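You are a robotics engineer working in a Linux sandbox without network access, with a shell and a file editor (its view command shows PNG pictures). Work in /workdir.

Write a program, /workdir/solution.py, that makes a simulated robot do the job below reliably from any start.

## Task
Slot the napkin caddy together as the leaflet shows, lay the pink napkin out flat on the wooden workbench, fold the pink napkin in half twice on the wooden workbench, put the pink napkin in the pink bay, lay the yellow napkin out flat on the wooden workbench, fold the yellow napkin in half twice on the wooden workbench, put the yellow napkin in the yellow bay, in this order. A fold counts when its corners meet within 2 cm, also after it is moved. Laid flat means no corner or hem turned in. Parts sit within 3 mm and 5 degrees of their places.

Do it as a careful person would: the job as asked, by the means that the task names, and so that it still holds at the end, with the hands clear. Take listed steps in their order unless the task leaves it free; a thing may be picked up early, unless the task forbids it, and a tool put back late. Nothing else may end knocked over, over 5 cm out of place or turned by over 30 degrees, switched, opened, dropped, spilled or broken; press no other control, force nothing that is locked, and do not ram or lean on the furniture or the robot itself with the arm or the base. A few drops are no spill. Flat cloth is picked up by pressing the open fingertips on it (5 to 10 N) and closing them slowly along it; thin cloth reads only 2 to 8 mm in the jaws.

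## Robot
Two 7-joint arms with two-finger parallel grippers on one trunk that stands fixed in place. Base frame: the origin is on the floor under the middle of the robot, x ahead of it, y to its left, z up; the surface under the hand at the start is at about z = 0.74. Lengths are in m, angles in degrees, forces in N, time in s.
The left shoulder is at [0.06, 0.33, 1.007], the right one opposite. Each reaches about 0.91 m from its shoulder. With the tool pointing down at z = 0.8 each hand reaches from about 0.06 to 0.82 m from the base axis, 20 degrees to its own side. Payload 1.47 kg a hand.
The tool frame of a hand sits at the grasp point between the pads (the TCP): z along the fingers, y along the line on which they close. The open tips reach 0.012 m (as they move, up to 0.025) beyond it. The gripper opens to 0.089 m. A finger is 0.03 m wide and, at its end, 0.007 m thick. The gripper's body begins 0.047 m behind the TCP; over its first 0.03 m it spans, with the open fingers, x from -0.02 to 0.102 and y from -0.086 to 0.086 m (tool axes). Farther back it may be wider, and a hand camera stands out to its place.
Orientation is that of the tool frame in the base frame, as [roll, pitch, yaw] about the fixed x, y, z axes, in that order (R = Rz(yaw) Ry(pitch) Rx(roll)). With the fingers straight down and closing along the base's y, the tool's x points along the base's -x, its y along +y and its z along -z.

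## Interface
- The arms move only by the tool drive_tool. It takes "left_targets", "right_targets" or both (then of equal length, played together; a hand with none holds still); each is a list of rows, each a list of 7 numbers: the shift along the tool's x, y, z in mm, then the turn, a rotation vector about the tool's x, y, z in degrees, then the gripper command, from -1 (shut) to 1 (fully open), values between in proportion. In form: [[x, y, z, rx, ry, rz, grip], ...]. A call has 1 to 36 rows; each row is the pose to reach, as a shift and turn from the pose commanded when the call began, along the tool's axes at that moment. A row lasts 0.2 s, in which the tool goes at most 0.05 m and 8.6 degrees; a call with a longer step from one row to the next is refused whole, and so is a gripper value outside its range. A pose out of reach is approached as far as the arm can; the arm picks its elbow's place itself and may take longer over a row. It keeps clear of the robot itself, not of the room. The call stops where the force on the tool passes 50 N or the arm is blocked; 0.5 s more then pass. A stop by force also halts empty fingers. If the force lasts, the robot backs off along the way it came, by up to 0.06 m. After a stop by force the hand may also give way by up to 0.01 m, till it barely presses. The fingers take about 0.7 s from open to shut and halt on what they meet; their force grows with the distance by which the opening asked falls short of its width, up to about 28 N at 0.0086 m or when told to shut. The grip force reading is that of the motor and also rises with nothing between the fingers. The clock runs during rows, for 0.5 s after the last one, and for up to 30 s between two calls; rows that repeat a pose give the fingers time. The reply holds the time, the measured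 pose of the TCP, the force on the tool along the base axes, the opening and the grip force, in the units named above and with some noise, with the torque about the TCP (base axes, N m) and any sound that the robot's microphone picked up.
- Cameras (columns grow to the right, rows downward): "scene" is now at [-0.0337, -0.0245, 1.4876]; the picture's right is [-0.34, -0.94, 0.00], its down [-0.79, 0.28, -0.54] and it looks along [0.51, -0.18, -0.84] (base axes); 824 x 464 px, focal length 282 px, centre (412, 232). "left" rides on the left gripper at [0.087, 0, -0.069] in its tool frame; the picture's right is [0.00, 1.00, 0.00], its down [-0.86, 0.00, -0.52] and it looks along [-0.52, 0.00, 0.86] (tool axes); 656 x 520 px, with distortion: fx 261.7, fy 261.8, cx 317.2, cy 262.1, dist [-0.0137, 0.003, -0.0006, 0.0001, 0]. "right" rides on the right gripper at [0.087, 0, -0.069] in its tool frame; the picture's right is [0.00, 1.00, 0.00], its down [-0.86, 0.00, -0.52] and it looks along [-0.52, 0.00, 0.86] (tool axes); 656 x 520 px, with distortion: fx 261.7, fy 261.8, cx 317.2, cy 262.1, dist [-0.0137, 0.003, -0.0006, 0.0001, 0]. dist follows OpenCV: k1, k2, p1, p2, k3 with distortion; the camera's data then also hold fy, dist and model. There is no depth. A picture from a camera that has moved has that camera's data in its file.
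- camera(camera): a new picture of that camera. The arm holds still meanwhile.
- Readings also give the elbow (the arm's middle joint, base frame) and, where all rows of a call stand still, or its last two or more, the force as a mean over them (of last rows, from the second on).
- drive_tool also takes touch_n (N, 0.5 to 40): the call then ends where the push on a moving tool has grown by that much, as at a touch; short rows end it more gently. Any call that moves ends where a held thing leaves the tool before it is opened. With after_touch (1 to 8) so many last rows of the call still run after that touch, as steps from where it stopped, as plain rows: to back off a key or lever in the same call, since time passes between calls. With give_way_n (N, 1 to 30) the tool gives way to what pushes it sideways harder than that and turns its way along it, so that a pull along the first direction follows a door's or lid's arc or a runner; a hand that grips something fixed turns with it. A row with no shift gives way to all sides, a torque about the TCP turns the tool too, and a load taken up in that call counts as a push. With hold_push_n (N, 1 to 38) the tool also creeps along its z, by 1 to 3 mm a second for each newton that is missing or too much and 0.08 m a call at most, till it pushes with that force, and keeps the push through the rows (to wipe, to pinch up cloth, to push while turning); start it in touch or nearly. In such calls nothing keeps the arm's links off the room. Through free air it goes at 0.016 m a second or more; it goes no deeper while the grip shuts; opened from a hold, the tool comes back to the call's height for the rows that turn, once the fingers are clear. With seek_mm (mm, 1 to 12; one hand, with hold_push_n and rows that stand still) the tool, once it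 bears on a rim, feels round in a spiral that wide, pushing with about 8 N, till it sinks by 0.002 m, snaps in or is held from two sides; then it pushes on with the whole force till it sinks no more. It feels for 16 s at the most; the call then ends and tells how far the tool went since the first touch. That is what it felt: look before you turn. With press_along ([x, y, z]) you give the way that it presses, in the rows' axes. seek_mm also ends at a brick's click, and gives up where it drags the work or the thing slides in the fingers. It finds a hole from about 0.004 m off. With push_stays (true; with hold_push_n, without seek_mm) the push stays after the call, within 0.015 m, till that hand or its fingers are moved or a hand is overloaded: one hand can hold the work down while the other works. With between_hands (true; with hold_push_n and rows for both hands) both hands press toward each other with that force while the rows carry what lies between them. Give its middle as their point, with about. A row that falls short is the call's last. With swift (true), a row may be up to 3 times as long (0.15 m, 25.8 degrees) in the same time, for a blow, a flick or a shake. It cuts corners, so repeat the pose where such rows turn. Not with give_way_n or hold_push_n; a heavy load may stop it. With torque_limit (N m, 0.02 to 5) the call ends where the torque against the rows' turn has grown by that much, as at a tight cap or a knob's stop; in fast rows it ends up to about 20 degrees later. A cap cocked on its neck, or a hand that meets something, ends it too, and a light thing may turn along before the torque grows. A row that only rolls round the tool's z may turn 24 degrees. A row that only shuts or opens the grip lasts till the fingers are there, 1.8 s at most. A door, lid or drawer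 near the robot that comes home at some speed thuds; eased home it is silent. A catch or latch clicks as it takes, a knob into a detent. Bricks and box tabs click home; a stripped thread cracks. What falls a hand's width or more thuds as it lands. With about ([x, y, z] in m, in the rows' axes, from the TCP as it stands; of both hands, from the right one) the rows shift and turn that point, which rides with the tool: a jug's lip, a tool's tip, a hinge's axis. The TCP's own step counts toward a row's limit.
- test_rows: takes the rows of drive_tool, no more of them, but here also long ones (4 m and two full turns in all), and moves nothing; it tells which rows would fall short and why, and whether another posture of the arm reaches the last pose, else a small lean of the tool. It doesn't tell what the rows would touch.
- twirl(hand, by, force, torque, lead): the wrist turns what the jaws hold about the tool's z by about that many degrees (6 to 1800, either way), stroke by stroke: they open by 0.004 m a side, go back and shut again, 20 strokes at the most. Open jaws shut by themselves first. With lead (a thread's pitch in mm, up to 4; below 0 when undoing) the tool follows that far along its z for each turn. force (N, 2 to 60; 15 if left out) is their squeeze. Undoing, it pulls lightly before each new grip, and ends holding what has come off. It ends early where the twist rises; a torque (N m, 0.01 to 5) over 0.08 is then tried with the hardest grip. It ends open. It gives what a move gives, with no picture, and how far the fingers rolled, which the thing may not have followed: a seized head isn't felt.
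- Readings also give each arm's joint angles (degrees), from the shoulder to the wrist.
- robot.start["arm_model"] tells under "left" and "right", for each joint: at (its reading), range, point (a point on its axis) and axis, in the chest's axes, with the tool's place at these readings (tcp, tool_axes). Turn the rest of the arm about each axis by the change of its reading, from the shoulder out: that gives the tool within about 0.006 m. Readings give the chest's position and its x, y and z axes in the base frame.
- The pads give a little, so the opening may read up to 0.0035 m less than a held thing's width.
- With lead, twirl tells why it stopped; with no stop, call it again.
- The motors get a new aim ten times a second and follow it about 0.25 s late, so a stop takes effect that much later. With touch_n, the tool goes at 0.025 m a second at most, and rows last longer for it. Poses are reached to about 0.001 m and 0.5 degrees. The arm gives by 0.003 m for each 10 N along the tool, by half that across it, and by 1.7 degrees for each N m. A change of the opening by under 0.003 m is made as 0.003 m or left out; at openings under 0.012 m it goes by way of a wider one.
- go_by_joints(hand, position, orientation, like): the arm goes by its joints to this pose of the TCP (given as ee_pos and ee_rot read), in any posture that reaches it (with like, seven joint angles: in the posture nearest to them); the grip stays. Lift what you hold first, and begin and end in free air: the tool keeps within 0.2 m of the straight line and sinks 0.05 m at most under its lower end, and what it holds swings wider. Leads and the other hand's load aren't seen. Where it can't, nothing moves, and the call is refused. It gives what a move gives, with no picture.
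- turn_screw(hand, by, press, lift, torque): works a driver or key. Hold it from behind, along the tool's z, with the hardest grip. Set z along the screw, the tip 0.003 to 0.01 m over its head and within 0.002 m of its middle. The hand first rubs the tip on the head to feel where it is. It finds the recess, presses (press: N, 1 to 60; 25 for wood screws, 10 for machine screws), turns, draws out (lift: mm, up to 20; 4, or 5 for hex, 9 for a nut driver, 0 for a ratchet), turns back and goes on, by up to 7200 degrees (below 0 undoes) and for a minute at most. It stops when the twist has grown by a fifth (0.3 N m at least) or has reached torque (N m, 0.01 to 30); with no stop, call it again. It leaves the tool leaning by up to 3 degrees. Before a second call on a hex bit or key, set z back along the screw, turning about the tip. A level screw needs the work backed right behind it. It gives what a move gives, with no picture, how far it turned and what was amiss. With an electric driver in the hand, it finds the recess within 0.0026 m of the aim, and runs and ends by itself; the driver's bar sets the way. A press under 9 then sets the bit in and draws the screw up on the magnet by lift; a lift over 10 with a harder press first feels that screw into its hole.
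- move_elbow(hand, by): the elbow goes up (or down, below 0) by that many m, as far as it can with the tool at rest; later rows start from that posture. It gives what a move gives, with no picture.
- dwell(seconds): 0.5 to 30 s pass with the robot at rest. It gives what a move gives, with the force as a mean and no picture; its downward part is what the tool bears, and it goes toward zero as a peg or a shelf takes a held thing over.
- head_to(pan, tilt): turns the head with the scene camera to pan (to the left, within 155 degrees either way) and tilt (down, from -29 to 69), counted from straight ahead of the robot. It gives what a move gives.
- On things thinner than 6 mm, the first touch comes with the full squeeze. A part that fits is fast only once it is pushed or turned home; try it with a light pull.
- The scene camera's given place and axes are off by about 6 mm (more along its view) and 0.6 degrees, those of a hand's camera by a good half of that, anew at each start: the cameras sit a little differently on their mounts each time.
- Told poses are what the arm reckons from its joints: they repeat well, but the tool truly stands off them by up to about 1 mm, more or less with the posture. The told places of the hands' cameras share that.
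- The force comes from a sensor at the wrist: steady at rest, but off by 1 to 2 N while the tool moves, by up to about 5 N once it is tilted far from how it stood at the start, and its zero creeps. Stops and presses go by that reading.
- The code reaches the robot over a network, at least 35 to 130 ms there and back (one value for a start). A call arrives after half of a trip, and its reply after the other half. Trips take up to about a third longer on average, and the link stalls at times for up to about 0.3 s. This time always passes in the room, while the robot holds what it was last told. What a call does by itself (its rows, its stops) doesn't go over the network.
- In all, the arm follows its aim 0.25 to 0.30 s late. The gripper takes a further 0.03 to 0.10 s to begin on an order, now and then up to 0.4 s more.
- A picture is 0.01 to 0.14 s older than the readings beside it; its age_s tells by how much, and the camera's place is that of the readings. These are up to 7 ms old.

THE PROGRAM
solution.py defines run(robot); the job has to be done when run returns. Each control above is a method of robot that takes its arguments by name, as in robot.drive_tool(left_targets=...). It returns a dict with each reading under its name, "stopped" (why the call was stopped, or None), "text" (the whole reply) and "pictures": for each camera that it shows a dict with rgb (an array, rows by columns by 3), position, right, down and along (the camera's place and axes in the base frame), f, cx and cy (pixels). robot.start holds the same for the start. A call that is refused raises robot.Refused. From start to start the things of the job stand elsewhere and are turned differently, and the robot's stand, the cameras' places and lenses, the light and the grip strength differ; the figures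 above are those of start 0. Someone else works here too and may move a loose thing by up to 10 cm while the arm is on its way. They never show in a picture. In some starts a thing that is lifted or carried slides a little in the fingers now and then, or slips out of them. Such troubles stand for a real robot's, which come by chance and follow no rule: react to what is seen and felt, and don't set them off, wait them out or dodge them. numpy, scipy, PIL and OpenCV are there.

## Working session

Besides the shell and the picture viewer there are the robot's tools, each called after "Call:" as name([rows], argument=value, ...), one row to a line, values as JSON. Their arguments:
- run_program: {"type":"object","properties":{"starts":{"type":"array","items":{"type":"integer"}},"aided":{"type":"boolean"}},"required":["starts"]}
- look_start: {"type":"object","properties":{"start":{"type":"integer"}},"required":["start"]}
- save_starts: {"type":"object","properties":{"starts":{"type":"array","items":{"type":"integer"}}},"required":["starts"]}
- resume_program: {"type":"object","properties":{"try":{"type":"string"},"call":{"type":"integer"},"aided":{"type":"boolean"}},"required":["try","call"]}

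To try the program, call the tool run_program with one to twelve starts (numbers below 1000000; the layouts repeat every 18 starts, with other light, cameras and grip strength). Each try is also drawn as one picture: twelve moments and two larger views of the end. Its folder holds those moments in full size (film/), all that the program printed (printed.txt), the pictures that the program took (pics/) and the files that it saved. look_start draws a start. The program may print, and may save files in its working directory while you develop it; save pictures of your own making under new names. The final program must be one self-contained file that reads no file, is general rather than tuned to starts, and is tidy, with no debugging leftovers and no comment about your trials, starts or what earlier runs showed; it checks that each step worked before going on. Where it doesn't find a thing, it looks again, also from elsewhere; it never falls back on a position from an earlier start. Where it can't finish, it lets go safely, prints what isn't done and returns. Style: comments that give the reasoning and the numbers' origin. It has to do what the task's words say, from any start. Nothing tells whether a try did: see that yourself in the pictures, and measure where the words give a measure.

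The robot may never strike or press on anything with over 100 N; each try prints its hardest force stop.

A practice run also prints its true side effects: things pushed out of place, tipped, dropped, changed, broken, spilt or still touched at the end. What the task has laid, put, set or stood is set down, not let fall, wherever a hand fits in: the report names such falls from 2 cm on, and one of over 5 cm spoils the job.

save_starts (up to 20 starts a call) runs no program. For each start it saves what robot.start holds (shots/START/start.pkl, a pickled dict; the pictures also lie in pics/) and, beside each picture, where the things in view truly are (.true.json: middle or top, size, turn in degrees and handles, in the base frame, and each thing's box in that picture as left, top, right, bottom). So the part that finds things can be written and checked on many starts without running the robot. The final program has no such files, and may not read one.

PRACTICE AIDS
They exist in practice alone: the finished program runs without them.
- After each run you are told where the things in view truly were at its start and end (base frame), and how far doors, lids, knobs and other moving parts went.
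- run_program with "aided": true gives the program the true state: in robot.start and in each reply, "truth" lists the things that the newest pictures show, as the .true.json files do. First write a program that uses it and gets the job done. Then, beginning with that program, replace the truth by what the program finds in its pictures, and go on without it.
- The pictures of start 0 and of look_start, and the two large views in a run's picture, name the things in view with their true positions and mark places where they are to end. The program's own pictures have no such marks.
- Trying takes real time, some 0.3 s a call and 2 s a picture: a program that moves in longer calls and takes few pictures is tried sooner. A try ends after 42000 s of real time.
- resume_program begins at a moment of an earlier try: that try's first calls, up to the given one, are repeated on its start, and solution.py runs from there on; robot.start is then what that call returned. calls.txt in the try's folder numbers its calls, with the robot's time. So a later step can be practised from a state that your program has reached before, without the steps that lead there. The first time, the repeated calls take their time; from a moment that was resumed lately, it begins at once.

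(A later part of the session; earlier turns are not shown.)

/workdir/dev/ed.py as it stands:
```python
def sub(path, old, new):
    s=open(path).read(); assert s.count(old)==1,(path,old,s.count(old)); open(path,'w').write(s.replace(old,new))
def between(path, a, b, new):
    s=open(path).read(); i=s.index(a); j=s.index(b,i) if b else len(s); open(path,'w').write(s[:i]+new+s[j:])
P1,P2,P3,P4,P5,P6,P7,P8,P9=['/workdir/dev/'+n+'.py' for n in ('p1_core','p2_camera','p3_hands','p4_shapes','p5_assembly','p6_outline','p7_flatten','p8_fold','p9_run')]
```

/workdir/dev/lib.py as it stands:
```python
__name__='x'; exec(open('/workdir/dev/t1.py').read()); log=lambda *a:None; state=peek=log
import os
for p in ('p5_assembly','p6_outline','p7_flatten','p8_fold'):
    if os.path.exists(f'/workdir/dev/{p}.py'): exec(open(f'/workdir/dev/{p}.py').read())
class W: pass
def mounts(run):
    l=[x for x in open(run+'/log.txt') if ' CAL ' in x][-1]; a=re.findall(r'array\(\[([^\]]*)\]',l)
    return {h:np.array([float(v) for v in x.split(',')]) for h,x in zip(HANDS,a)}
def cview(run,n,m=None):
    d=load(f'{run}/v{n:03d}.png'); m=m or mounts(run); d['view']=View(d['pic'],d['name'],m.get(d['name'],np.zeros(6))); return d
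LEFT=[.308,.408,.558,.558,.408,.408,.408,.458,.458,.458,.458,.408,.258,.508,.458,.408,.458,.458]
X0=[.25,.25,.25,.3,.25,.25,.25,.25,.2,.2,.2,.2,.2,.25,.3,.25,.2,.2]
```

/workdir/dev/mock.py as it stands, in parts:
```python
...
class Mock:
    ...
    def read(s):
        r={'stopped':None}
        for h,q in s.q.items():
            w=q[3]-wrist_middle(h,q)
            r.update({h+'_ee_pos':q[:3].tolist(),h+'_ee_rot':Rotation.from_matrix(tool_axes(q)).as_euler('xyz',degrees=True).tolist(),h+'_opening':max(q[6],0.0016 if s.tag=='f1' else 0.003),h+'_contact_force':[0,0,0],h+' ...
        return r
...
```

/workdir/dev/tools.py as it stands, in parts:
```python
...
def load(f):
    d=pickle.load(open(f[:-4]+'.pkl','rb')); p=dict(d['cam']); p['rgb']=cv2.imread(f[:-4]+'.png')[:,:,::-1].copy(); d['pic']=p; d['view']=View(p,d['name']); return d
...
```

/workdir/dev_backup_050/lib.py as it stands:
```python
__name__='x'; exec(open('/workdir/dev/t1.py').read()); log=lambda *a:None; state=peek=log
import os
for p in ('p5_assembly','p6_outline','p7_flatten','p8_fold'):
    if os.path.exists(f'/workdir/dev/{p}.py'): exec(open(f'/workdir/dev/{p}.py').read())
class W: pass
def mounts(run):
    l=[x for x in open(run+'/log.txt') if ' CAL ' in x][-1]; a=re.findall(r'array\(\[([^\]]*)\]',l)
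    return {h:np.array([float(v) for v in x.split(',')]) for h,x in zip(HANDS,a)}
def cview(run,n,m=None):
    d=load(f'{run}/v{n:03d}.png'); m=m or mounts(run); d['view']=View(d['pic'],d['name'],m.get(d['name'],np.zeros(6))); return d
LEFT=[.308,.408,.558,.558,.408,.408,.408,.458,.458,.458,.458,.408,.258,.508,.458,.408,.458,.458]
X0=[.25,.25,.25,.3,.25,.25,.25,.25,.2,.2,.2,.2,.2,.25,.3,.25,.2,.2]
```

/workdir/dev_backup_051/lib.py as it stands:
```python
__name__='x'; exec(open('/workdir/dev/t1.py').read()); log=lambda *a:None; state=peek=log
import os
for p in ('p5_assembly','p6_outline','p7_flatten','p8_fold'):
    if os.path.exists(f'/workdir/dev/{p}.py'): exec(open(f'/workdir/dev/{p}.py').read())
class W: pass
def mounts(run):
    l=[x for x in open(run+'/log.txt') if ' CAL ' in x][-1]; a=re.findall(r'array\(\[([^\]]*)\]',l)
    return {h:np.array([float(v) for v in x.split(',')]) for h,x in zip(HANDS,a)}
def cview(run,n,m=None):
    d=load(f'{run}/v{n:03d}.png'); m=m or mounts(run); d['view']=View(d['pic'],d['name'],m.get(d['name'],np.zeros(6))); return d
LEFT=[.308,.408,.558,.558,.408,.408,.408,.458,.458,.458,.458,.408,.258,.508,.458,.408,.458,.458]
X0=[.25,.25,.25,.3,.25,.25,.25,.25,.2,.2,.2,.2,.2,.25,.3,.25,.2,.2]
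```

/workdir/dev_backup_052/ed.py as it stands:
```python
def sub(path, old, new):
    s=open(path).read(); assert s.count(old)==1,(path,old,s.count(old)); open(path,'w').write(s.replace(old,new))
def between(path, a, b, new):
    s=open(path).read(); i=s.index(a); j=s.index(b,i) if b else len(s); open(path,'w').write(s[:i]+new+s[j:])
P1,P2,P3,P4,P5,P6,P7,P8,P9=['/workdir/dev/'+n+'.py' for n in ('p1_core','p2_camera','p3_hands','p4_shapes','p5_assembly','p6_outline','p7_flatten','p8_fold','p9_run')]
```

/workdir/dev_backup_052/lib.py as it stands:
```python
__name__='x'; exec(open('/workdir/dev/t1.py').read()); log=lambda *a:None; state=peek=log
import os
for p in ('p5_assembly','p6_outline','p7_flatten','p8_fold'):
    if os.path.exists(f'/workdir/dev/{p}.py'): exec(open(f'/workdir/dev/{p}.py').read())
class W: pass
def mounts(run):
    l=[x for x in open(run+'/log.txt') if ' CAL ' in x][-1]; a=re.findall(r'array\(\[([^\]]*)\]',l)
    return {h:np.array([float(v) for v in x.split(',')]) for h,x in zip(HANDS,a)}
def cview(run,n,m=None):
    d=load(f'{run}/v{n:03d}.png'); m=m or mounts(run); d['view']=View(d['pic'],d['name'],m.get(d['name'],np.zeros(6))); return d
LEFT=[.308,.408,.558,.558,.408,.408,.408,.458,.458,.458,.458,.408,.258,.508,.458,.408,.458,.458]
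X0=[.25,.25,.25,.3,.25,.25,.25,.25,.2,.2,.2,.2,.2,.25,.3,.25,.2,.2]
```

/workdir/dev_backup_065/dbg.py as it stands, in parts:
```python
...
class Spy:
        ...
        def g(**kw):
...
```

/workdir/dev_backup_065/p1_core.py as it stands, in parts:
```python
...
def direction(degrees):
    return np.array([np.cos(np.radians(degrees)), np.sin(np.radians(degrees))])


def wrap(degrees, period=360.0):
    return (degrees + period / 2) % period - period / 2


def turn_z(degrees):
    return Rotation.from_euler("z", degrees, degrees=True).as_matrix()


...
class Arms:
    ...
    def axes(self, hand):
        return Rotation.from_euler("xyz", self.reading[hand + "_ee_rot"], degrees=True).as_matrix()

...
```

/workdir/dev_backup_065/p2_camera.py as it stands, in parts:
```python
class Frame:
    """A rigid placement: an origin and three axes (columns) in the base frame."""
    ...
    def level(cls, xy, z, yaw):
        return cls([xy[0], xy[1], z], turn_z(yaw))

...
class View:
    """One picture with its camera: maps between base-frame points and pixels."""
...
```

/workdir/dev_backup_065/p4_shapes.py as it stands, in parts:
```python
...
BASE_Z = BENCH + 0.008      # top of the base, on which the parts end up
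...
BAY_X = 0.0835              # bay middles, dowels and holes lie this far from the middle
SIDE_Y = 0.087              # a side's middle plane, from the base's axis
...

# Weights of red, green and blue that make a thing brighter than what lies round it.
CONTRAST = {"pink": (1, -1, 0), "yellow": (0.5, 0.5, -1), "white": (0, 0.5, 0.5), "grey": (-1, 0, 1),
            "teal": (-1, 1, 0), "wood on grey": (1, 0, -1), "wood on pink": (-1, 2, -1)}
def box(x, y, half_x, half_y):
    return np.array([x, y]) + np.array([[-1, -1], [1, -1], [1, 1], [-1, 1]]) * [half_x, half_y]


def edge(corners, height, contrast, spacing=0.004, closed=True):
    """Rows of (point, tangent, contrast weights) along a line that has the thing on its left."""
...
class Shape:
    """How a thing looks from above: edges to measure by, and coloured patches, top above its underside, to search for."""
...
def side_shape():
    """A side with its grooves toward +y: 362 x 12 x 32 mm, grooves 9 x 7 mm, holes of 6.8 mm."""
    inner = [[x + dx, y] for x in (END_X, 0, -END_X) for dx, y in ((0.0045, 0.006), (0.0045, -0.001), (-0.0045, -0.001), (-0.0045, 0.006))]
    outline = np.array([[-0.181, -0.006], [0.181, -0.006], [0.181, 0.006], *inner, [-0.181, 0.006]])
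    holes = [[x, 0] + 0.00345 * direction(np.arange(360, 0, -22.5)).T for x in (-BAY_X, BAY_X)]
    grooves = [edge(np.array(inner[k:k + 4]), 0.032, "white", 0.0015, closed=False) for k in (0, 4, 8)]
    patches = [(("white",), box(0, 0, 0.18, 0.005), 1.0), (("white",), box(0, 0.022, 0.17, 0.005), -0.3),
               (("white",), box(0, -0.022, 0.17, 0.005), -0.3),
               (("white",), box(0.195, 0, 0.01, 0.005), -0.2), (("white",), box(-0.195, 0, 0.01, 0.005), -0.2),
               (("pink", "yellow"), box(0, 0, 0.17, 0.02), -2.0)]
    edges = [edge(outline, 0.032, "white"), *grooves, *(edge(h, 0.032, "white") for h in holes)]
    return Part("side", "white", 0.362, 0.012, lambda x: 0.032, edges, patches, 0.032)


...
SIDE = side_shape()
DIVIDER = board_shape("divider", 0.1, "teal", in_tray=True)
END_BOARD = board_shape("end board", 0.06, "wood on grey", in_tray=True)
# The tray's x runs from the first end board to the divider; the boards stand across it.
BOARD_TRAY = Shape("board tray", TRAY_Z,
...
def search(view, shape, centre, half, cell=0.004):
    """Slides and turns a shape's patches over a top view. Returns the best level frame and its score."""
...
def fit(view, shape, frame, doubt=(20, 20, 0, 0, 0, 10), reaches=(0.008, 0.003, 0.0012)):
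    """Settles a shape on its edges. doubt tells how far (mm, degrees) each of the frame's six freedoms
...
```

View /workdir/dev/v.png

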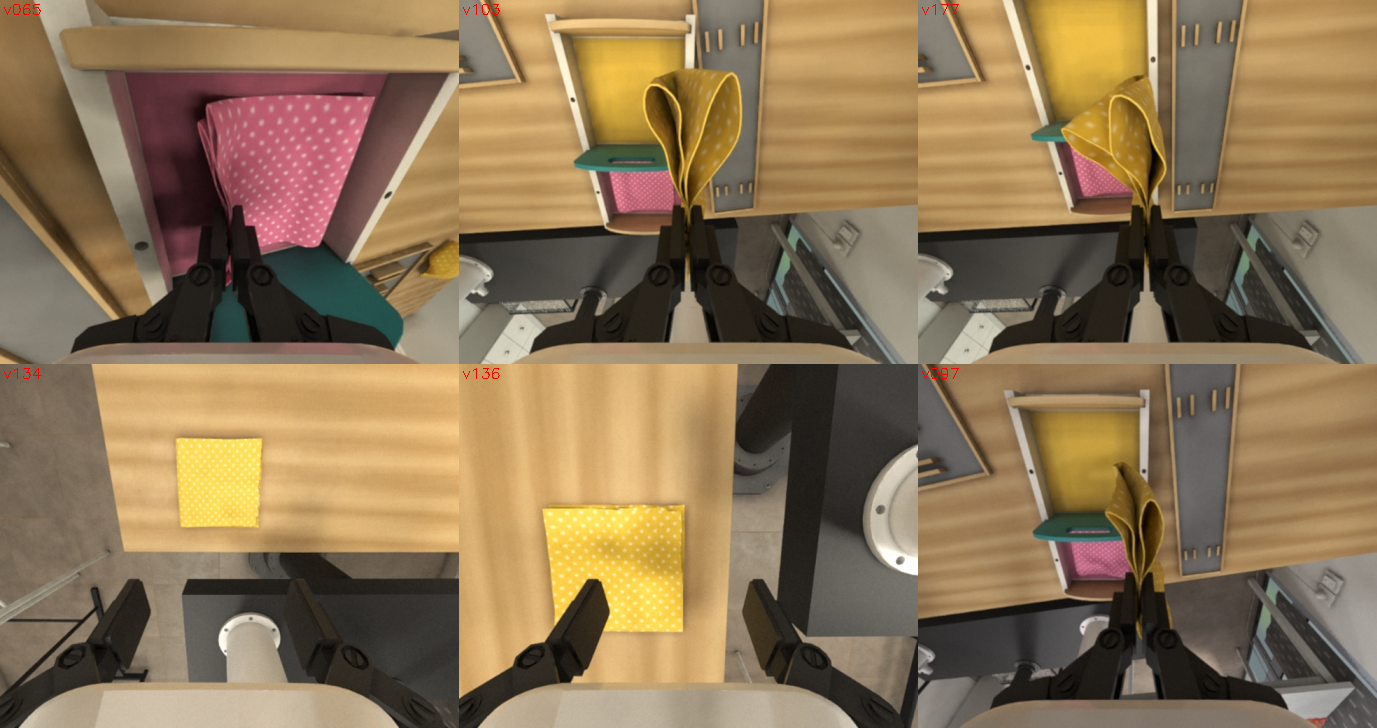

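```bash
cd /workdir; cp -r dev_backup_065 dev_backup_065b; python3 - <<'EOF'
exec(open('/workdir/dev/ed.py').read())
sub(P4,'''# The tray's x runs''','''
def caddy_shape():
    """The assembled caddy. Its walls hide the base's edges, so it is told by the sides' tops and the divider's."""
    edges, patches = [], [(("teal",), box(0, 0, 0.004, 0.075), 0.4)]
    for y in (-SIDE_Y, SIDE_Y):
        edges.append(edge(box(0, y, 0.181, 0.006), SIDE.height, "white"))
        edges += [edge([x, y] + HOLE, SIDE.height, "white") for x in (-BAY_X, BAY_X)]
        patches += [(("white", "grey"), box(0, y, 0.18, 0.005), 0.5), (("white", "grey"), box(0, 1.3 * y, 0.17, 0.005), -0.2)]
        patches += [(("white", "grey"), box(x, y, 0.012, 0.005), -0.15) for x in (-0.195, 0.195)]
    arch = DIVIDER.edges[DIVIDER.edges[:, 2] > 0]
    edges.append(np.hstack([arch[:, :3] @ turn_z(90).T, arch[:, 3:6] @ turn_z(90).T, arch[:, 6:]]))
    return Shape("caddy", BASE_Z, edges, patches, SIDE.height)


CADDY = caddy_shape()
# The tray's x runs''')
sub(P4,'''    holes = [[x, 0] + 0.00345 * direction(np.arange(360, 0, -22.5)).T for x in (-BAY_X, BAY_X)]
''','''    holes = [[x, 0] + HOLE for x in (-BAY_X, BAY_X)]
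''')
sub(P4,'''
# Weights of red''','''HOLE = 0.00345 * direction(np.arange(360, 0, -22.5)).T         # round a side's hole, clockwise

# Weights of red''')
EOF
cat > dev/cb2.py <<'EOF'
exec(open('/workdir/dev/lib.py').read())
CB=pickle.load(open('/tmp/cb.pkl','rb')); rng=np.random.default_rng(0)
def stats(p):
    x,y,z=p.T; wall=z<0.033; hole=wall&(np.hypot(np.abs(x)-BAY_X,np.abs(y)-SIDE_Y)<0.004)
    return '%3d %3d h%2d d%2d'%((wall&~hole&(y>0)).sum(),(wall&~hole&(y<0)).sum(),hole.sum(),(~wall).sum())
for s in CB:
    v=View(s['pic'],'right',s['mount']); tr=s['tr']; g=Frame.level(s['guess'][0],BASE_Z,s['guess'][1]); T=np.array(tr['centre'][:2])
    f,p=fit(v,CADDY,g); o='%s %3d off %-11s| %s %-9s'%(s['run'][5:],s['n'],(1000*(g.xy-T)).round(),stats(p),(1000*(f.xy-T)).round())
    w=Frame.level(T+rng.uniform(0.012,0.03)*g.axes[:2,0]*rng.choice([-1,1]),BASE_Z,f.yaw); f2,p2=fit(v,CADDY,w); o+='| wrong %s %-11s'%(stats(p2),(1000*(f2.xy-T)).round())
    q,sc=search(v,CADDY,T+rng.uniform(-.07,.07,2),0.32); f3,p3=fit(v,CADDY,q); o+='| %.2f %-11s %s %s %.0f'%(sc,(1000*(q.xy-T)).round(),stats(p3),(1000*(f3.xy-T)).round(),wrap(f3.yaw-g.yaw,180))
    print(o)
EOF
time python3 dev/cb2.py
```

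```text
058_start156  63 off [1. 0.]    |  41 156 h49 d86 [0. 0.]  | wrong  32 153 h 8 d 2 [18. -4.]  | 0.57 [  -0. -116.]   9   2 h 1 d 3 [  -7. -119.] 9
058_start156 123 off [ 0. -0.]  | 156  43 h35 d65 [ 1. -0.]| wrong 146  39 h 5 d 5 [-28.   6.]| 0.43 [ 58. -13.] 130  40 h 6 d 0 [ 58. -12.] 0
058_start157  65 off [-0. -1.]  |  67 159 h34 d89 [-1. -1.]| wrong  55 149 h 4 d 0 [22. -1.]  | 0.64 [  25. -116.]   0  29 h 0 d 0 [  22. -119.] -8
058_start157  98 off [-1. -1.]  | 157  60 h35 d68 [ 0. -0.]| wrong 152  57 h 6 d14 [18. -0.]  | 0.45 [-6. -1.]    60 158 h35 d68 [ 0. -0.] 0
058_start158  74 off [-0.  1.]  |  59 156 h28 d92 [-1.  1.]| wrong  46 147 h 7 d 0 [29.  1.]  | 0.52 [ 19. -86.]  20   7 h11 d 3 [ 14. -90.] 7
058_start158 101 off [-1.  1.]  | 160  38 h36 d83 [-0.  1.]| wrong 154  29 h 4 d 2 [-19.   1.]| 0.52 [-7.  2.]   159  34 h35 d83 [-0.  1.] -0
058_start159  59 off [-1. -1.]  |  57 160 h36 d52 [-1. -0.]| wrong  54 155 h 4 d 8 [-19.  -0.]| 0.55 [  9. -96.]  27   5 h 1 d 0 [  7. -98.] -2
058_start159  99 off [-1. -0.]  | 158  59 h41 d74 [-0. -1.]| wrong 154  59 h 0 d15 [17. -1.]  | 0.48 [-2. -1.]    59 158 h41 d74 [-0. -1.] 0
058_start160  85 off [-1.  2.]  |  51 155 h32 d71 [-1.  2.]| wrong  46 151 h 1 d 2 [18.  2.]  | 0.60 [  18. -108.]  24   3 h 0 d 3 [  12. -108.] 6
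058_start160 121 off [-1.  1.]  | 157  56 h29 d94 [-0.  2.]| wrong 154  55 h 3 d21 [18.  2.]  | 0.57 [-9. -0.]    56 156 h29 d94 [-0.  2.] 0
058_start162  67 off [1. 1.]    |  59 156 h21 d98 [-0.  0.]| wrong  55 152 h 4 d21 [-18.   0.]| 0.64 [7. 1.]      59 156 h19 d98 [-0.  0.] -0
058_start162 151 off [-0.  0.]  | 156  33 h25 d72 [0. 1.]  | wrong 152  34 h 4 d 4 [-18.   1.]| 0.47 [  26. -233.]   0  64 h 0 d 0 [  26. -227.] 3
058_start165  92 off [1. 1.]    |  60 157 h32 d79 [0. 1.]  | wrong  53 149 h 1 d 1 [24.  1.]  | 0.62 [ 17. -93.]  23   3 h 0 d 4 [ 12. -96.] 3
058_start165 119 off [ 1. -0.]  | 159  60 h34 d73 [1. 1.]  | wrong 151  60 h 0 d 2 [-17.   1.]| 0.54 [-7.  2.]    60 159 h35 d73 [1. 1.] 0
058_start167  97 off [-1. -2.]  |  79 156 h43 d86 [-2. -3.]| wrong  65 154 h 0 d22 [-19.  -3.]| 0.68 [-0. -3.]   158  77 h42 d86 [-2. -3.] -0
058_start167 136 off [-2. -2.]  | 157  55 h35 d89 [-1. -3.]| wrong 153  50 h 3 d20 [17. -3.]  | 0.58 [-7. -5.]    55 157 h35 d89 [-1. -3.] 1
065_start192  63 off [ 1. -0.]  |  41 154 h27 d50 [-1. -1.]| wrong  37 154 h 0 d 1 [18. -5.]  | 0.55 [  -2. -119.]  15   7 h 4 d 0 [  -6. -119.] 7
065_start192  97 off [ 1. -0.]  | 151  75 h36 d91 [ 1. -1.]| wrong 152  74 h 0 d22 [19. -4.]  | 0.55 [-6. -1.]   152  75 h37 d91 [ 1. -1.] -0
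065_start192 136 off [0. 0.]    | 151  52 h28 d90 [ 1. -0.]| wrong 155  53 h 0 d22 [18. -3.]  | 0.44 [-4.  2.]   153  52 h28 d89 [ 1. -0.] -0
065_start192 169 off [ 0. -1.]  | 155  27 h33 d56 [ 1. -1.]| wrong 138  31 h 5 d 7 [-32.   5.]| 0.43 [ -11. -127.]  30  20 h 4 d 0 [ -12. -132.] 10
065_start193  81 off [-1. -0.]  |  61 158 h36 d83 [-1. -0.]| wrong  50 148 h15 d 3 [23. -0.]  | 0.65 [  24. -112.]   1  22 h 0 d 0 [  24. -114.] -8
065_start193 128 off [-1.  0.]  | 136  47 h31 d10 [-1.  0.]| wrong 125  45 h 4 d 2 [23. -2.]  | 0.42 [   2. -107.]  10  17 h 6 d 0 [  -4. -109.] -2
065_start193 162 off [-32.  21.]|   0  43 h 8 d 1 [-33.  19.]| wrong 143  65 h 1 d16 [26. -3.]  | 0.55 [-18.   4.] 154  65 h 0 d 1 [-23.   2.] -1
065_start194  86 off [-1.  2.]  |  69 154 h29 d87 [-1.  1.]| wrong  60 150 h 2 d 0 [18.  1.]  | 0.55 [  4. -92.]  15   3 h 0 d 9 [ -2. -93.] -4
065_start194 139 off [1. 1.]    | 154  45 h25 d91 [-0.  1.]| wrong 153  42 h 3 d 1 [-19.   2.]| 0.50 [-6.  4.]   154  47 h23 d92 [-0.  1.] -0
065_start195  89 off [0. 1.]    |  46 159 h33 d95 [-1. -0.]| wrong  46 152 h 5 d 0 [18.  0.]  | 0.62 [ 12. -92.]  25   3 h 0 d 5 [  6. -93.] 0
065_start195 137 off [0. 2.]    | 155  56 h30 d91 [1. 1.]  | wrong 147  53 h 0 d 1 [28. -1.]  | 0.45 [-9.  3.]    48 151 h 6 d 2 [-14.   2.] -0
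065_start196  64 off [ 0. -1.]  |  56 159 h39 d76 [-0. -2.]| wrong  55 148 h 3 d11 [-24.  -2.]| 0.59 [  19. -114.]  40   5 h 0 d 2 [  14. -119.] 7
065_start196  98 off [ 1. -1.]  | 155  59 h30 d81 [ 2. -1.]| wrong 143  49 h13 d11 [-27.   1.]| 0.51 [-7.  3.]    59 154 h30 d81 [ 2. -1.] -0
065_start196 132 off [ 1. -2.]  | 153  72 h53 d67 [ 1. -2.]| wrong 144  62 h 0 d24 [28. -4.]  | 0.70 [-13.  -1.]  74 157 h 0 d 4 [-11.  -1.] 0
065_start196 169 off [-32.  18.]|   0  51 h 8 d 4 [-29.  20.]| wrong 143  45 h 0 d10 [26. -5.]  | 0.63 [-20.  -0.] 152  56 h 0 d 5 [-22.   0.] 0
065_start197  63 off [0. 2.]    |  59 159 h31 d95 [-0.  1.]| wrong  60 155 h 0 d22 [-18.   1.]| 0.52 [ 24. -90.]  14   6 h 0 d 4 [ 18. -94.] 11
065_start197 103 off [0. 2.]    | 159  30 h26 d93 [1. 2.]  | wrong 150  19 h 5 d 5 [-22.   4.]| 0.42 [ -4. -98.]  14  12 h 2 d29 [  0. -95.] 9
065_start197 137 off [-38.  28.]|   3  68 h 3 d 4 [-40.  30.]| wrong 153  68 h 1 d 4 [-26.   5.]| 0.59 [-17.   4.]  70 155 h 0 d 5 [-21.   4.] 0
065_start197 177 off [-44.  15.]|  13  33 h 6 d 2 [-45.  12.]| wrong 146  71 h 0 d 2 [15.  0.]  | 0.55 [-18.   1.]  68 152 h 0 d 2 [-19.   1.] 3
065_start198  92 off [-1.  0.]  |  63 157 h35 d90 [-2. -0.]| wrong  63 157 h12 d21 [-18.  -0.]| 0.50 [ 22. -76.]  12  13 h 6 d 2 [ 21. -75.] -12
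065_start199 101 off [-1. -0.]  |  57 160 h36 d95 [-1. -1.]| wrong  57 149 h 9 d 3 [-25.  -1.]| 0.65 [ 23. -90.]   2  14 h 0 d 1 [ 26. -93.] -10
065_start199 138 off [-1. -0.]  | 157  60 h45 d67 [ 0. -0.]| wrong 151  58 h 1 d 5 [-19.   1.]| 0.45 [-8. -1.]   160  63 h44 d67 [ 0. -0.] -0
065_start199 174 off [-35.  17.]|   1  40 h16 d11 [-38.  20.]| wrong 154  66 h 5 d10 [-18.   1.]| 0.65 [-16.   1.] 154  67 h 5 d11 [-18.   1.] 0
065_start200  75 off [-1.  0.]  |  63 159 h35 d97 [-2. -0.]| wrong  60 154 h 0 d22 [-18.  -0.]| 0.68 [ 24. -94.]   0  33 h 0 d 2 [  26. -100.] -4
065_start200 111 off [ 0. 18.]  |   1  50 h 4 d43 [ 2. 21.]| wrong 152  45 h 4 d 3 [-20.   4.]| 0.42 [-11.   2.] 154  46 h10 d 8 [-13.   3.] -0
065_start200 146 off [-31.  32.]|   3  62 h 1 d 4 [-30.  35.]| wrong 143  83 h 0 d12 [24. -1.]  | 0.58 [-19.   4.]  93 155 h 5 d 9 [-15.   2.] -0
065_start201  87 off [0. 0.]    |  58 159 h33 d34 [0. 0.]  | wrong  47 149 h 9 d 5 [28.  0.]  | 0.51 [ 22. -97.]  84   3 h 2 d 1 [  26. -103.] 2
065_start201 122 off [ 1. -0.]  | 160  44 h24 d79 [2. 1.]  | wrong 155  41 h11 d 0 [-17.   2.]| 0.44 [-279.  -75.]  19  14 h 0 d 4 [-281.  -75.] -86
065_start201 156 off [-35.  27.]|   0  26 h 8 d 2 [-39.  27.]| wrong 148  68 h 0 d 1 [18. -0.]  | 0.44 [ -2. 176.]   0 154 h 2 d 0 [ -2. 176.] 0
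065_start202  63 off [0. 2.]    |  66 159 h47 d64 [-0.  1.]| wrong  54 146 h 5 d 2 [26.  0.]  | 0.51 [  14. -105.]  11  11 h 0 d 7 [  11. -106.] 7
065_start202 117 off [-0.  3.]  | 158  50 h33 d31 [-0.  2.]| wrong 152  46 h 8 d 3 [-19.   5.]| 0.47 [   3. -245.]  14   0 h 0 d 0 [   2. -241.] -1
065_start203  68 off [ 0. -1.]  |  55 158 h44 d52 [-0. -1.]| wrong  50 154 h 0 d 5 [-18.  -1.]| 0.54 [  12. -101.]  31   7 h 0 d 4 [   6. -104.] 0
065_start203 103 off [-0. -1.]  | 155  54 h34 d70 [ 0. -1.]| wrong 146  40 h 4 d 5 [-27.   1.]| 0.43 [ 50. -99.]  15  15 h 5 d 1 [  53. -101.] 5
065_start203 137 off [-0. -2.]  | 155 159 h64 d52 [ 0. -2.]| wrong 151 154 h 0 d 7 [12. -2.]  | 0.65 [-16.   1.] 157 160 h 0 d 1 [-17.  -0.] -0
real	1m20.252s
user	1m21.068s
sys	0m0.440s
```

```bash
cd /workdir/dev; wc -l p*.py; cat p8_fold.py
```

```text
   180 p1_core.py
   129 p2_camera.py
    93 p3_hands.py
   196 p4_shapes.py
    53 p4b_stray.py
   494 p5_assembly.py
   188 p6_outline.py
   286 p7_cloth.py
   497 p7_flatten.py
   286 p8_fold.py
    38 p9_run.py
  2440 total


HALF = NAPKIN / 2
# The way of a hem that is folded over: angle about the fold, share of the full radius, share of the hand's
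# turn. It keeps inside the circle, since a taut flap would drag the lower half along.
ARC = ((10, 1, 0.05), (30, 0.97, 0.15), (55, 0.93, 0.3), (90, 0.85, 0.55), (120, 0.85, 0.8), (145, 0.9, 1), (160, 0.93, 1))
FACE_TILT = 70              # fingers this far from upright take an overhang by its faces
LAYER_EDGE = 0.025          # see corner_shade
HELD_AT = 0.058             # from its corners, while the right hand carries a folded napkin
EDGE_GAP = 0.004            # between the lower fingertip and the bench's edge


def fold_path(axis, radius, out, yaw, rolls, miss, drop):
    """Takes fingertips from one side of a fold's axis to the other. They end above the mirror place, shifted by miss."""
    path = [tip_pose(axis + radius * k * np.cos(np.radians(angle)) * out + miss * angle / 180, CLOTH_Z + radius * k * np.sin(np.radians(angle)),
                     yaw, 0, rolls[0] + share * (rolls[1] - rolls[0])) for angle, k, share in ARC]
    return path + [tip_pose(axis - radius * out + miss, CLOTH_Z + drop, yaw, 0, rolls[1])]


def undotted(top):
    """The logarithm of a top view's brightness, with the dots wiped out."""
    light = ndimage.gaussian_filter(np.log(top.rgb.sum(2) + 1.0), 0.5)
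    return ndimage.grey_opening(light, footprint=cv2.getStructuringElement(cv2.MORPH_ELLIPSE, (7, 7)))


def corner_shade(outline, folded, toward):
    """The steepest change of brightness, per mm, from 11 to 42 mm inside the corner that lies toward a direction.
    Smooth cloth stays under 2 %; the edge of a layer that falls short or is turned up makes 3 to 6 %."""
    slope = ndimage.gaussian_gradient_magnitude(undotted(outline.top), 1.2) * (ndimage.distance_transform_edt(outline.mask) > 5)
    axes = np.array([folded.ahead, folded.left])
    depths = np.mgrid[11:42, 11:42].reshape(2, -1).T / 1000
    return np.sort(outline.top.sample(slope, folded.middle + (folded.size / 2 - depths) * np.sign(axes @ toward) @ axes))[-25]


def first_fold(worker, colour, space, square, fussy):
    """Folds the far half toward the robot. The jaws close on the hem's lip from both sides without pressing on
    the bench, and carrying it over bends the lip back straight; a pinch would leave a crease that props
    the corners apart. Returns the strip's Rectangle."""
    ahead, left, crease = square.ahead, square.left, HALF - LIP
    # Cloth shears easily, so a napkin often lies as a slight rhombus. Steering the hem makes up for half of
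    # that; more would twist it, since the fold line turns along.
    aside = np.clip(0.25 * square.tips[:, 1] @ [-1, -1, 1, 1] - 0.0008, -0.004, 0.004)
    axes = abreast(square.middle + 0.001 * ahead, 0.80, NAPKIN - 0.04, CAMERAS_OUTWARD, square.yaw)
    worker.travel({h: pose(q[:2] + (crease + 0.003) * ahead, *q[2:6], PINCH_GAP) for h, q in axes.items()})
    low = BENCH + 0.0025 + tip_reach(PINCH_GAP)
    worker.move({h: [pose(z=low + 0.0035), pose(z=low), pose()] for h in HANDS}, step=0.02)
    worker.move({h: [pose(q[:2] + crease * ahead, gap=0)] for h, q in axes.items()})
    log('LIP', [worker.opening(h) for h in HANDS], 'aside', aside)
    if not holding(worker, HANDS) or abs(worker.opening("left") - worker.opening("right")) > 0.00025:     # one holds two layers
        let_go(worker, HANDS)
        raise Spoilt("the hem of the " + colour + " napkin could not be gripped")
    worker.move({h: fold_path(q[:2], crease, ahead, q[3], (0, 0), 0.002 * ahead + aside * left, 0.01) for h, q in axes.items()}, step=0.02)
    let_go(worker, HANDS)
    worker.last_seen[colour] = square.middle - HALF / 2 * ahead
    outline = see_napkin(worker, colour, space, 0.3)
    strip = Rectangle(outline, square.yaw)
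    # Corners that miss each other by 12 mm make the strip 6 mm too wide at that end.
    even = strip.fits([HALF, NAPKIN], 0.012, 0.01, 0.012) and np.abs(strip.end_spans(0) - 0.1265).max() < 0.0065
    log('NOTE shade1', [round(1000 * corner_shade(outline, strip, side * left - ahead)) for side in (1, -1)], even)
    if not even or (fussy and max(corner_shade(outline, strip, side * left - ahead) for side in (1, -1)) > LAYER_EDGE):
        raise Spoilt("the first fold of the " + colour + " napkin is uneven")
    return strip


def overhang(worker, colour, space, folded, turn, over):
    """Turns a folded napkin and slides it till it stands out over the bench's left edge. Returns the place
    just off that edge which is on the napkin's middle line, and the napkin's Rectangle."""
    size = folded.size[::-1] if turn else folded.size
    point, out = np.array([0, space.left]), np.array([0, 1.0])
    x = max(space.near + 0.11, 0.33)            # the arm folds no closer
    for attempt in range(5):
        by = heading(out) - 90 + turn - folded.yaw
        goal = crossing(point + (over - size[1] / 2) * out, direction(heading(out) - 90), np.array([x, 0]), np.array([0, 1]))
        if attempt and abs(by) < 2 and abs((goal - folded.middle) @ out) < 0.003:
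            return folded.middle + (EDGE_GAP - (folded.middle - point) @ out) * folded.left, folded
        # The tips stand along a strip; on a square they end up along the edge, well inside it.
        yaw = wound("left", goal, folded.yaw + by / 2 + 90 * (size[1] < 0.2 and not turn), 180) - by / 2
        slide(worker, "left", pose(folded.middle, 0, yaw, 0, 0, FULL_GAP), goal, by)
        worker.last_seen[colour], turn = goal, 0
        outline = see_napkin(worker, colour, space, 0.3)
        folded = Rectangle(outline, heading(out) - 90)
        if not folded.fits(size, [0.01, 0.025], 0.01, 0.018):
            break
        # What stands out droops and looks short, so the other end tells where the napkin lies.
        folded.middle, folded.size[1] = folded.middle + (size[1] - folded.size[1]) / 2 * folded.left, size[1]
        point, out = bench_edge(outline.top, np.array([0, 1])) or (point, out)
        space.left = point[1]
        log('EDGE', point, out, 'over', (folded.middle - point) @ out + size[1] / 2)
    raise Spoilt("the folded " + colour + " napkin could not be slid to the bench's edge")


def face_grip(worker, place, out, sweep):
    """The left hand takes all layers of an overhang: the lower finger comes in 30 mm low, rises till it bears
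    the cloth, and stays there while the upper one shuts. It ends the rise with a sweep outward, since a corner
    that hangs straight down would else be folded under. Returns the hand's yaw and whether it shut."""
    yaw = wound("left", place, heading(out) + 90)
    across = np.array([*(-np.cos(np.radians(FACE_TILT)) * out), np.sin(np.radians(FACE_TILT))])

    def lower_tip(back, below, gap):
        middle = np.array([*(place + back * out), BENCH + 0.001 - below]) + gap / 2 * across
        return tip_pose(middle, middle[2], yaw, 0, -FACE_TILT, gap, tip_reach(gap))

    outside = lower_tip(0.05, 0.03, 0.06)
    worker.park("right")
    worker.travel({"left": pose(outside, 0.9, *outside[3:])})
    worker.go("left", outside, lower_tip(0.02, 0.03, 0.06), step=0.03)
    rise = lower_tip(0, 0.03, 0.06), lower_tip(0, 0.014, 0.06), lower_tip(sweep, 0, 0.06)
    if worker.go("left", *rise, step=0.005, touch_n=8):
        return yaw, False
    worker.go("left", *(lower_tip(sweep, 0, gap) for gap in (0.045, 0.03, 0.014, 0, 0)))
    log('FACE', worker.opening('left'))
    return yaw, True


def take_overhang(worker, colour, space, folded, turn, over, aside, sweep, layers):
    """Slides a folded napkin over the edge and grips it there, so far beside its middle toward the robot.
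    Returns the place at the edge, the hand's yaw and the napkin's Rectangle."""
    for attempt in range(3):
        place, folded = overhang(worker, colour, space, folded, turn * (attempt == 0), over + 0.003 * attempt)
        place = place - aside * folded.ahead
        yaw, shut = face_grip(worker, place, folded.left, sweep)
        if shut and holding(worker, ["left"], layers):
            return place, yaw, folded
        doubled = shut and worker.opening("left") >= layers[1]          # a corner is folded under, and would stay so
        if shut:
            worker.go("left", *(pose(z=worker.aim["left"][2] + gap / 2, gap=gap) for gap in (0.014, 0.03)))
        worker.shift("left", [*(0.05 * folded.left), 0], step=0.02)
        worker.go("left", pose(z=0.9))
        if doubled:
            break
    raise Spoilt("the " + colour + " napkin could not be gripped at the bench's edge")


def second_fold(worker, colour, space, strip, fussy):
    """Folds the strip's left half onto its right half. A pinch from above would miss the lower layer,
    so the end is taken by its faces at the bench's edge. Returns the square's Rectangle."""
    place, yaw, strip = take_overhang(worker, colour, space, strip, 0, 0.022, 0, 0, TWO_LAYERS)
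    ahead, out, end_roll = strip.ahead, strip.left, 40
    *arc, end = fold_path(strip.middle, (place - strip.middle) @ out, out, yaw, (-FACE_TILT, end_roll), 0.007 * out, 0.014)
    worker.go("left", *arc, step=0.02, turn=6)
    worker.go("left", end, step=0.01)
    # The lower finger keeps its height while the jaws open, then slips out from under the hem.
    rise = np.sin(np.radians(end_roll)) / 2
    worker.go("left", *(pose(end[:2] - back * out, end[2] + gap * rise + up, gap=gap)
                        for gap, back, up in ((0.014, 0, 0), (0.03, 0, 0), (0.03, 0.02, 0.005), (0.03, 0.04, 0.085))), step=0.01)
    worker.last_seen[colour] = strip.middle - HALF / 2 * out
    outline = see_napkin(worker, colour, space, 0.3)
    square = Rectangle(outline, strip.yaw)
    # Layers that miss each other widen the square, or notch its corner.
    even = square.fits(HALF, 0.012, 0.007, 0.012) and max(square.end_spans(axis).max() for axis in (0, 1)) < HALF + 0.0075
    log('NOTE shade', round(1000 * corner_shade(outline, square, -ahead - out)), even)
    if not even or (fussy and corner_shade(outline, square, -ahead - out) > LAYER_EDGE):
        raise Spoilt("the second fold of the " + colour + " napkin is uneven")
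    return square


def hand_over(worker, depth):
    """Passes the napkin from the left hand to the right one, which alone reaches the bays. It hangs as a
    diamond with its corners on top; each hand comes in square to one of the two upper sides."""
    corner = np.array([0.42, max(0.05, worker.caddy.xy[1] + 0.25), 1.0])
    down_left, down_right = unit([0, 1, -1]), unit([0, -1, -1])

    def hold(hand, left, right, gap):
        tips = corner + left * down_left + right * down_right
        return tip_pose(tips, tips[2], CAMERAS_OUTWARD[hand], -45, 0, gap)

    peek(worker, 'lifted', 'left')
    worker.go("left", hold("left", 0.02, depth, 0), step=0.03)
    if not holding(worker, ["left"]):
        return False
    worker.travel({"right": hold("right", -0.05, HELD_AT, 0.07)})
    worker.go("right", hold("right", 0.018, HELD_AT, 0.07), step=0.02)
    peek(worker, 'around', 'right')
    worker.still({"right": [0, 0]})
    peek(worker, 'shut', 'right')
    log('OVER', [worker.opening(h) for h in HANDS])
    # Fewer than four layers within 18 mm of the edge mean that the corners do not meet.
    passed = worker.opening("right") > FOUR_LAYERS[0]
    giver, way = ("left", down_right) if passed else ("right", down_left)
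    worker.still({giver: [0.04]})
    worker.shift(giver, -0.06 * way)
    peek(worker, 'lgone', 'right')
    if passed:
        worker.go("right", tip_pose(corner[:2] + [0, -0.11], 0.98, CAMERAS_OUTWARD["right"]), step=0.025)
    worker.park(giver)
    peek(worker, 'upright', 'right')
    return passed and holding(worker, ["right"])


def bay_of(caddy, colour):
    """A bay's middle, and the way from the divider to it."""
    away = caddy.axes[:2, 0] * (1 if colour == "yellow" else -1)
    return caddy.xy + BAY_X * away, away


def bay_path(caddy, colour):
    """The way of drawing a hanging napkin in over one side of its bay that strains the wrist least, or None.
    The camera stays off the divider, and the fingers point back at the napkin, as they did when they took it."""
    middle, away = bay_of(caddy, colour)
    middle = middle - (HALF / 2 - HELD_AT) * away
    options = []
    for side, winding in itertools.product((90, -90), (0, -360)):
        yaw = heading(-away) + winding
        ahead = direction(yaw + side)
        path = [tip_pose(middle + along * ahead, z, yaw, 0, lean_toward(-ahead, yaw, tilt)) for along, z, tilt in (
            (-0.16, 0.98, 0), (-0.16, 0.9, 0), (-0.12, 0.86, 0), (-0.07, 0.82, 8), (-0.01, 0.79, 16), (0.038, 0.768, 16))]
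        if all(reach_left("right", q) > 0.005 and room_left("right", q) > 0.005 for q in path):
            strain = max(150, *(abs(q[3] - wrist_middle("right", q)) for q in path))
            options.append((strain + 100 * (side > 0), len(options), path))
    return min(options)[2] if options else None


def lay_in_bay(worker, colour):
    """Looks at the caddy on the way, then lays down what the right hand holds.
    Returns the direction in which it drew the napkin, or None if it could not."""
    path = bay_path(worker.caddy, colour)
    if path:
        worker.go("right", tip_pose((worker.caddy.xy + path[0][:2]) / 2, 0.99, path[0][3]), pose(), pose(), step=0.025)
        worker.caddy = base_in(worker.view("right"), worker.caddy) or worker.caddy
        peek(worker, 'turned', 'right')
        path = bay_path(worker.caddy, colour)
        log('BAY', worker.caddy.origin, worker.caddy.yaw, path and path[-1])
    if not path or not holding(worker, ["right"]):
        return None
    worker.go("right", *path, step=0.025)
    peek(worker, 'laid', 'right')
    worker.go("right", pose(gap=0.014), pose(gap=0.028), pose(z=0.88), step=0.02)
    peek(worker, 'up', 'right')
    return unit(path[-1][:2] - path[0][:2])


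def dotted(top):
    """Where a top view shows the napkins' dots, which are small spots at least 8 % paler than the cloth round
    them, and the hem beyond the last dots, which is much brighter than the bay's floor."""
    pale = ndimage.gaussian_filter(paleness(top.rgb), 1)
    labels, _ = ndimage.label(ndimage.white_tophat(pale, size=7) > 0.08)
    sizes = np.bincount(labels.ravel())
    near = ndimage.distance_transform_edt(~((sizes > 4) & (sizes < 60))[labels]) < 8
    dots, light = ndimage.distance_transform_edt(near) > 7, undotted(top)
    return dots | ndimage.binary_dilation(dots, iterations=5) & (light > np.median(light[dots]) - 0.27) if dots.any() else dots


def napkin_in_bay(worker, colour, height):
    """The outline of what lies in a bay, or None. Only the dots tell it from the floor."""
    middle, _ = bay_of(worker.caddy, colour)
    view = worker.look("right", middle, height, wound("right", middle, worker.caddy.yaw + 90, 180))
    state(colour, 'INBAY')
    return napkin_outline(view, colour, middle, 0.13, BASE_Z + 0.007, dotted, least=0.002)


def put_in_bay(worker, colour, space, square, fussy):
    """Takes the folded napkin by all four layers close to its corners, so that they stay together, and lays
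    it in its bay. If it does not lie there as a square with its corners together, it is taken out again."""
    depth, sweep = 0.015, 0.005
    place, yaw, square = take_overhang(worker, colour, space, square, -90, EDGE_GAP + sweep + depth, HALF / 2 - 0.02, sweep, FOUR_LAYERS)
    peek(worker, 'face', 'left')
    # Bending the gripped corner up past its yield creases all layers alike; in the bay they then point down together.
    worker.go("left", *(tip_pose(place - back * square.left, z, yaw, 0, roll) for back, z, roll in (
        (0, 0.752, -60), (0.006, 0.749, -20), (0.008, 0.748, 5), (0.03, 0.8, 0), (0.08, 0.88, 0))), step=0.022)
    drawn = lay_in_bay(worker, colour) if hand_over(worker, depth) else None
    if drawn is not None:
        middle, away = bay_of(worker.caddy, colour)
        for height in (0.3, 0.24):
            outline = napkin_in_bay(worker, colour, height)
            square = outline and Rectangle(outline, worker.caddy.yaw)
            if square and np.linalg.norm(square.middle - middle) < 0.025 and square.fits(HALF, 0.014, 0.016, 0.016):
                log('NOTE shade bay', round(1000 * corner_shade(outline, square, drawn - away)))
                if not fussy or corner_shade(outline, square, drawn - away) < LAYER_EDGE:
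                    return
        if outline:
            yaw = wound("right", middle, heading(-away))
            across = direction(yaw + 90)
            pinch(worker, {"right": (middle + (np.clip((outline.middle - middle) @ across, -0.02, 0.02) + 0.02) * across, across, yaw)}, 0.04, BASE_Z + 0.006)
    set_down(worker, colour, space)
    raise Spoilt("the " + colour + " napkin did not get into its bay folded")


def set_down(worker, colour, space):
    """Whatever cloth a hand still holds is laid on the bare bench; it may hang 0.27 below the fingertips."""
    for hand in HANDS:
        if worker.gap[hand] == 0 and holding(worker, [hand]):
            place = space.middle - [0, 0.07 * (hand == "right")]
            worker.park(other(hand))
            worker.go(hand, pose(z=1.1), pose(place - [0.04, 0], 1.08, CAMERAS_OUTWARD[hand], 0, 0), pose(place + [0.04, 0], 0.785), step=0.03)
            worker.last_seen[colour] = place
            let_go(worker, [hand])
```

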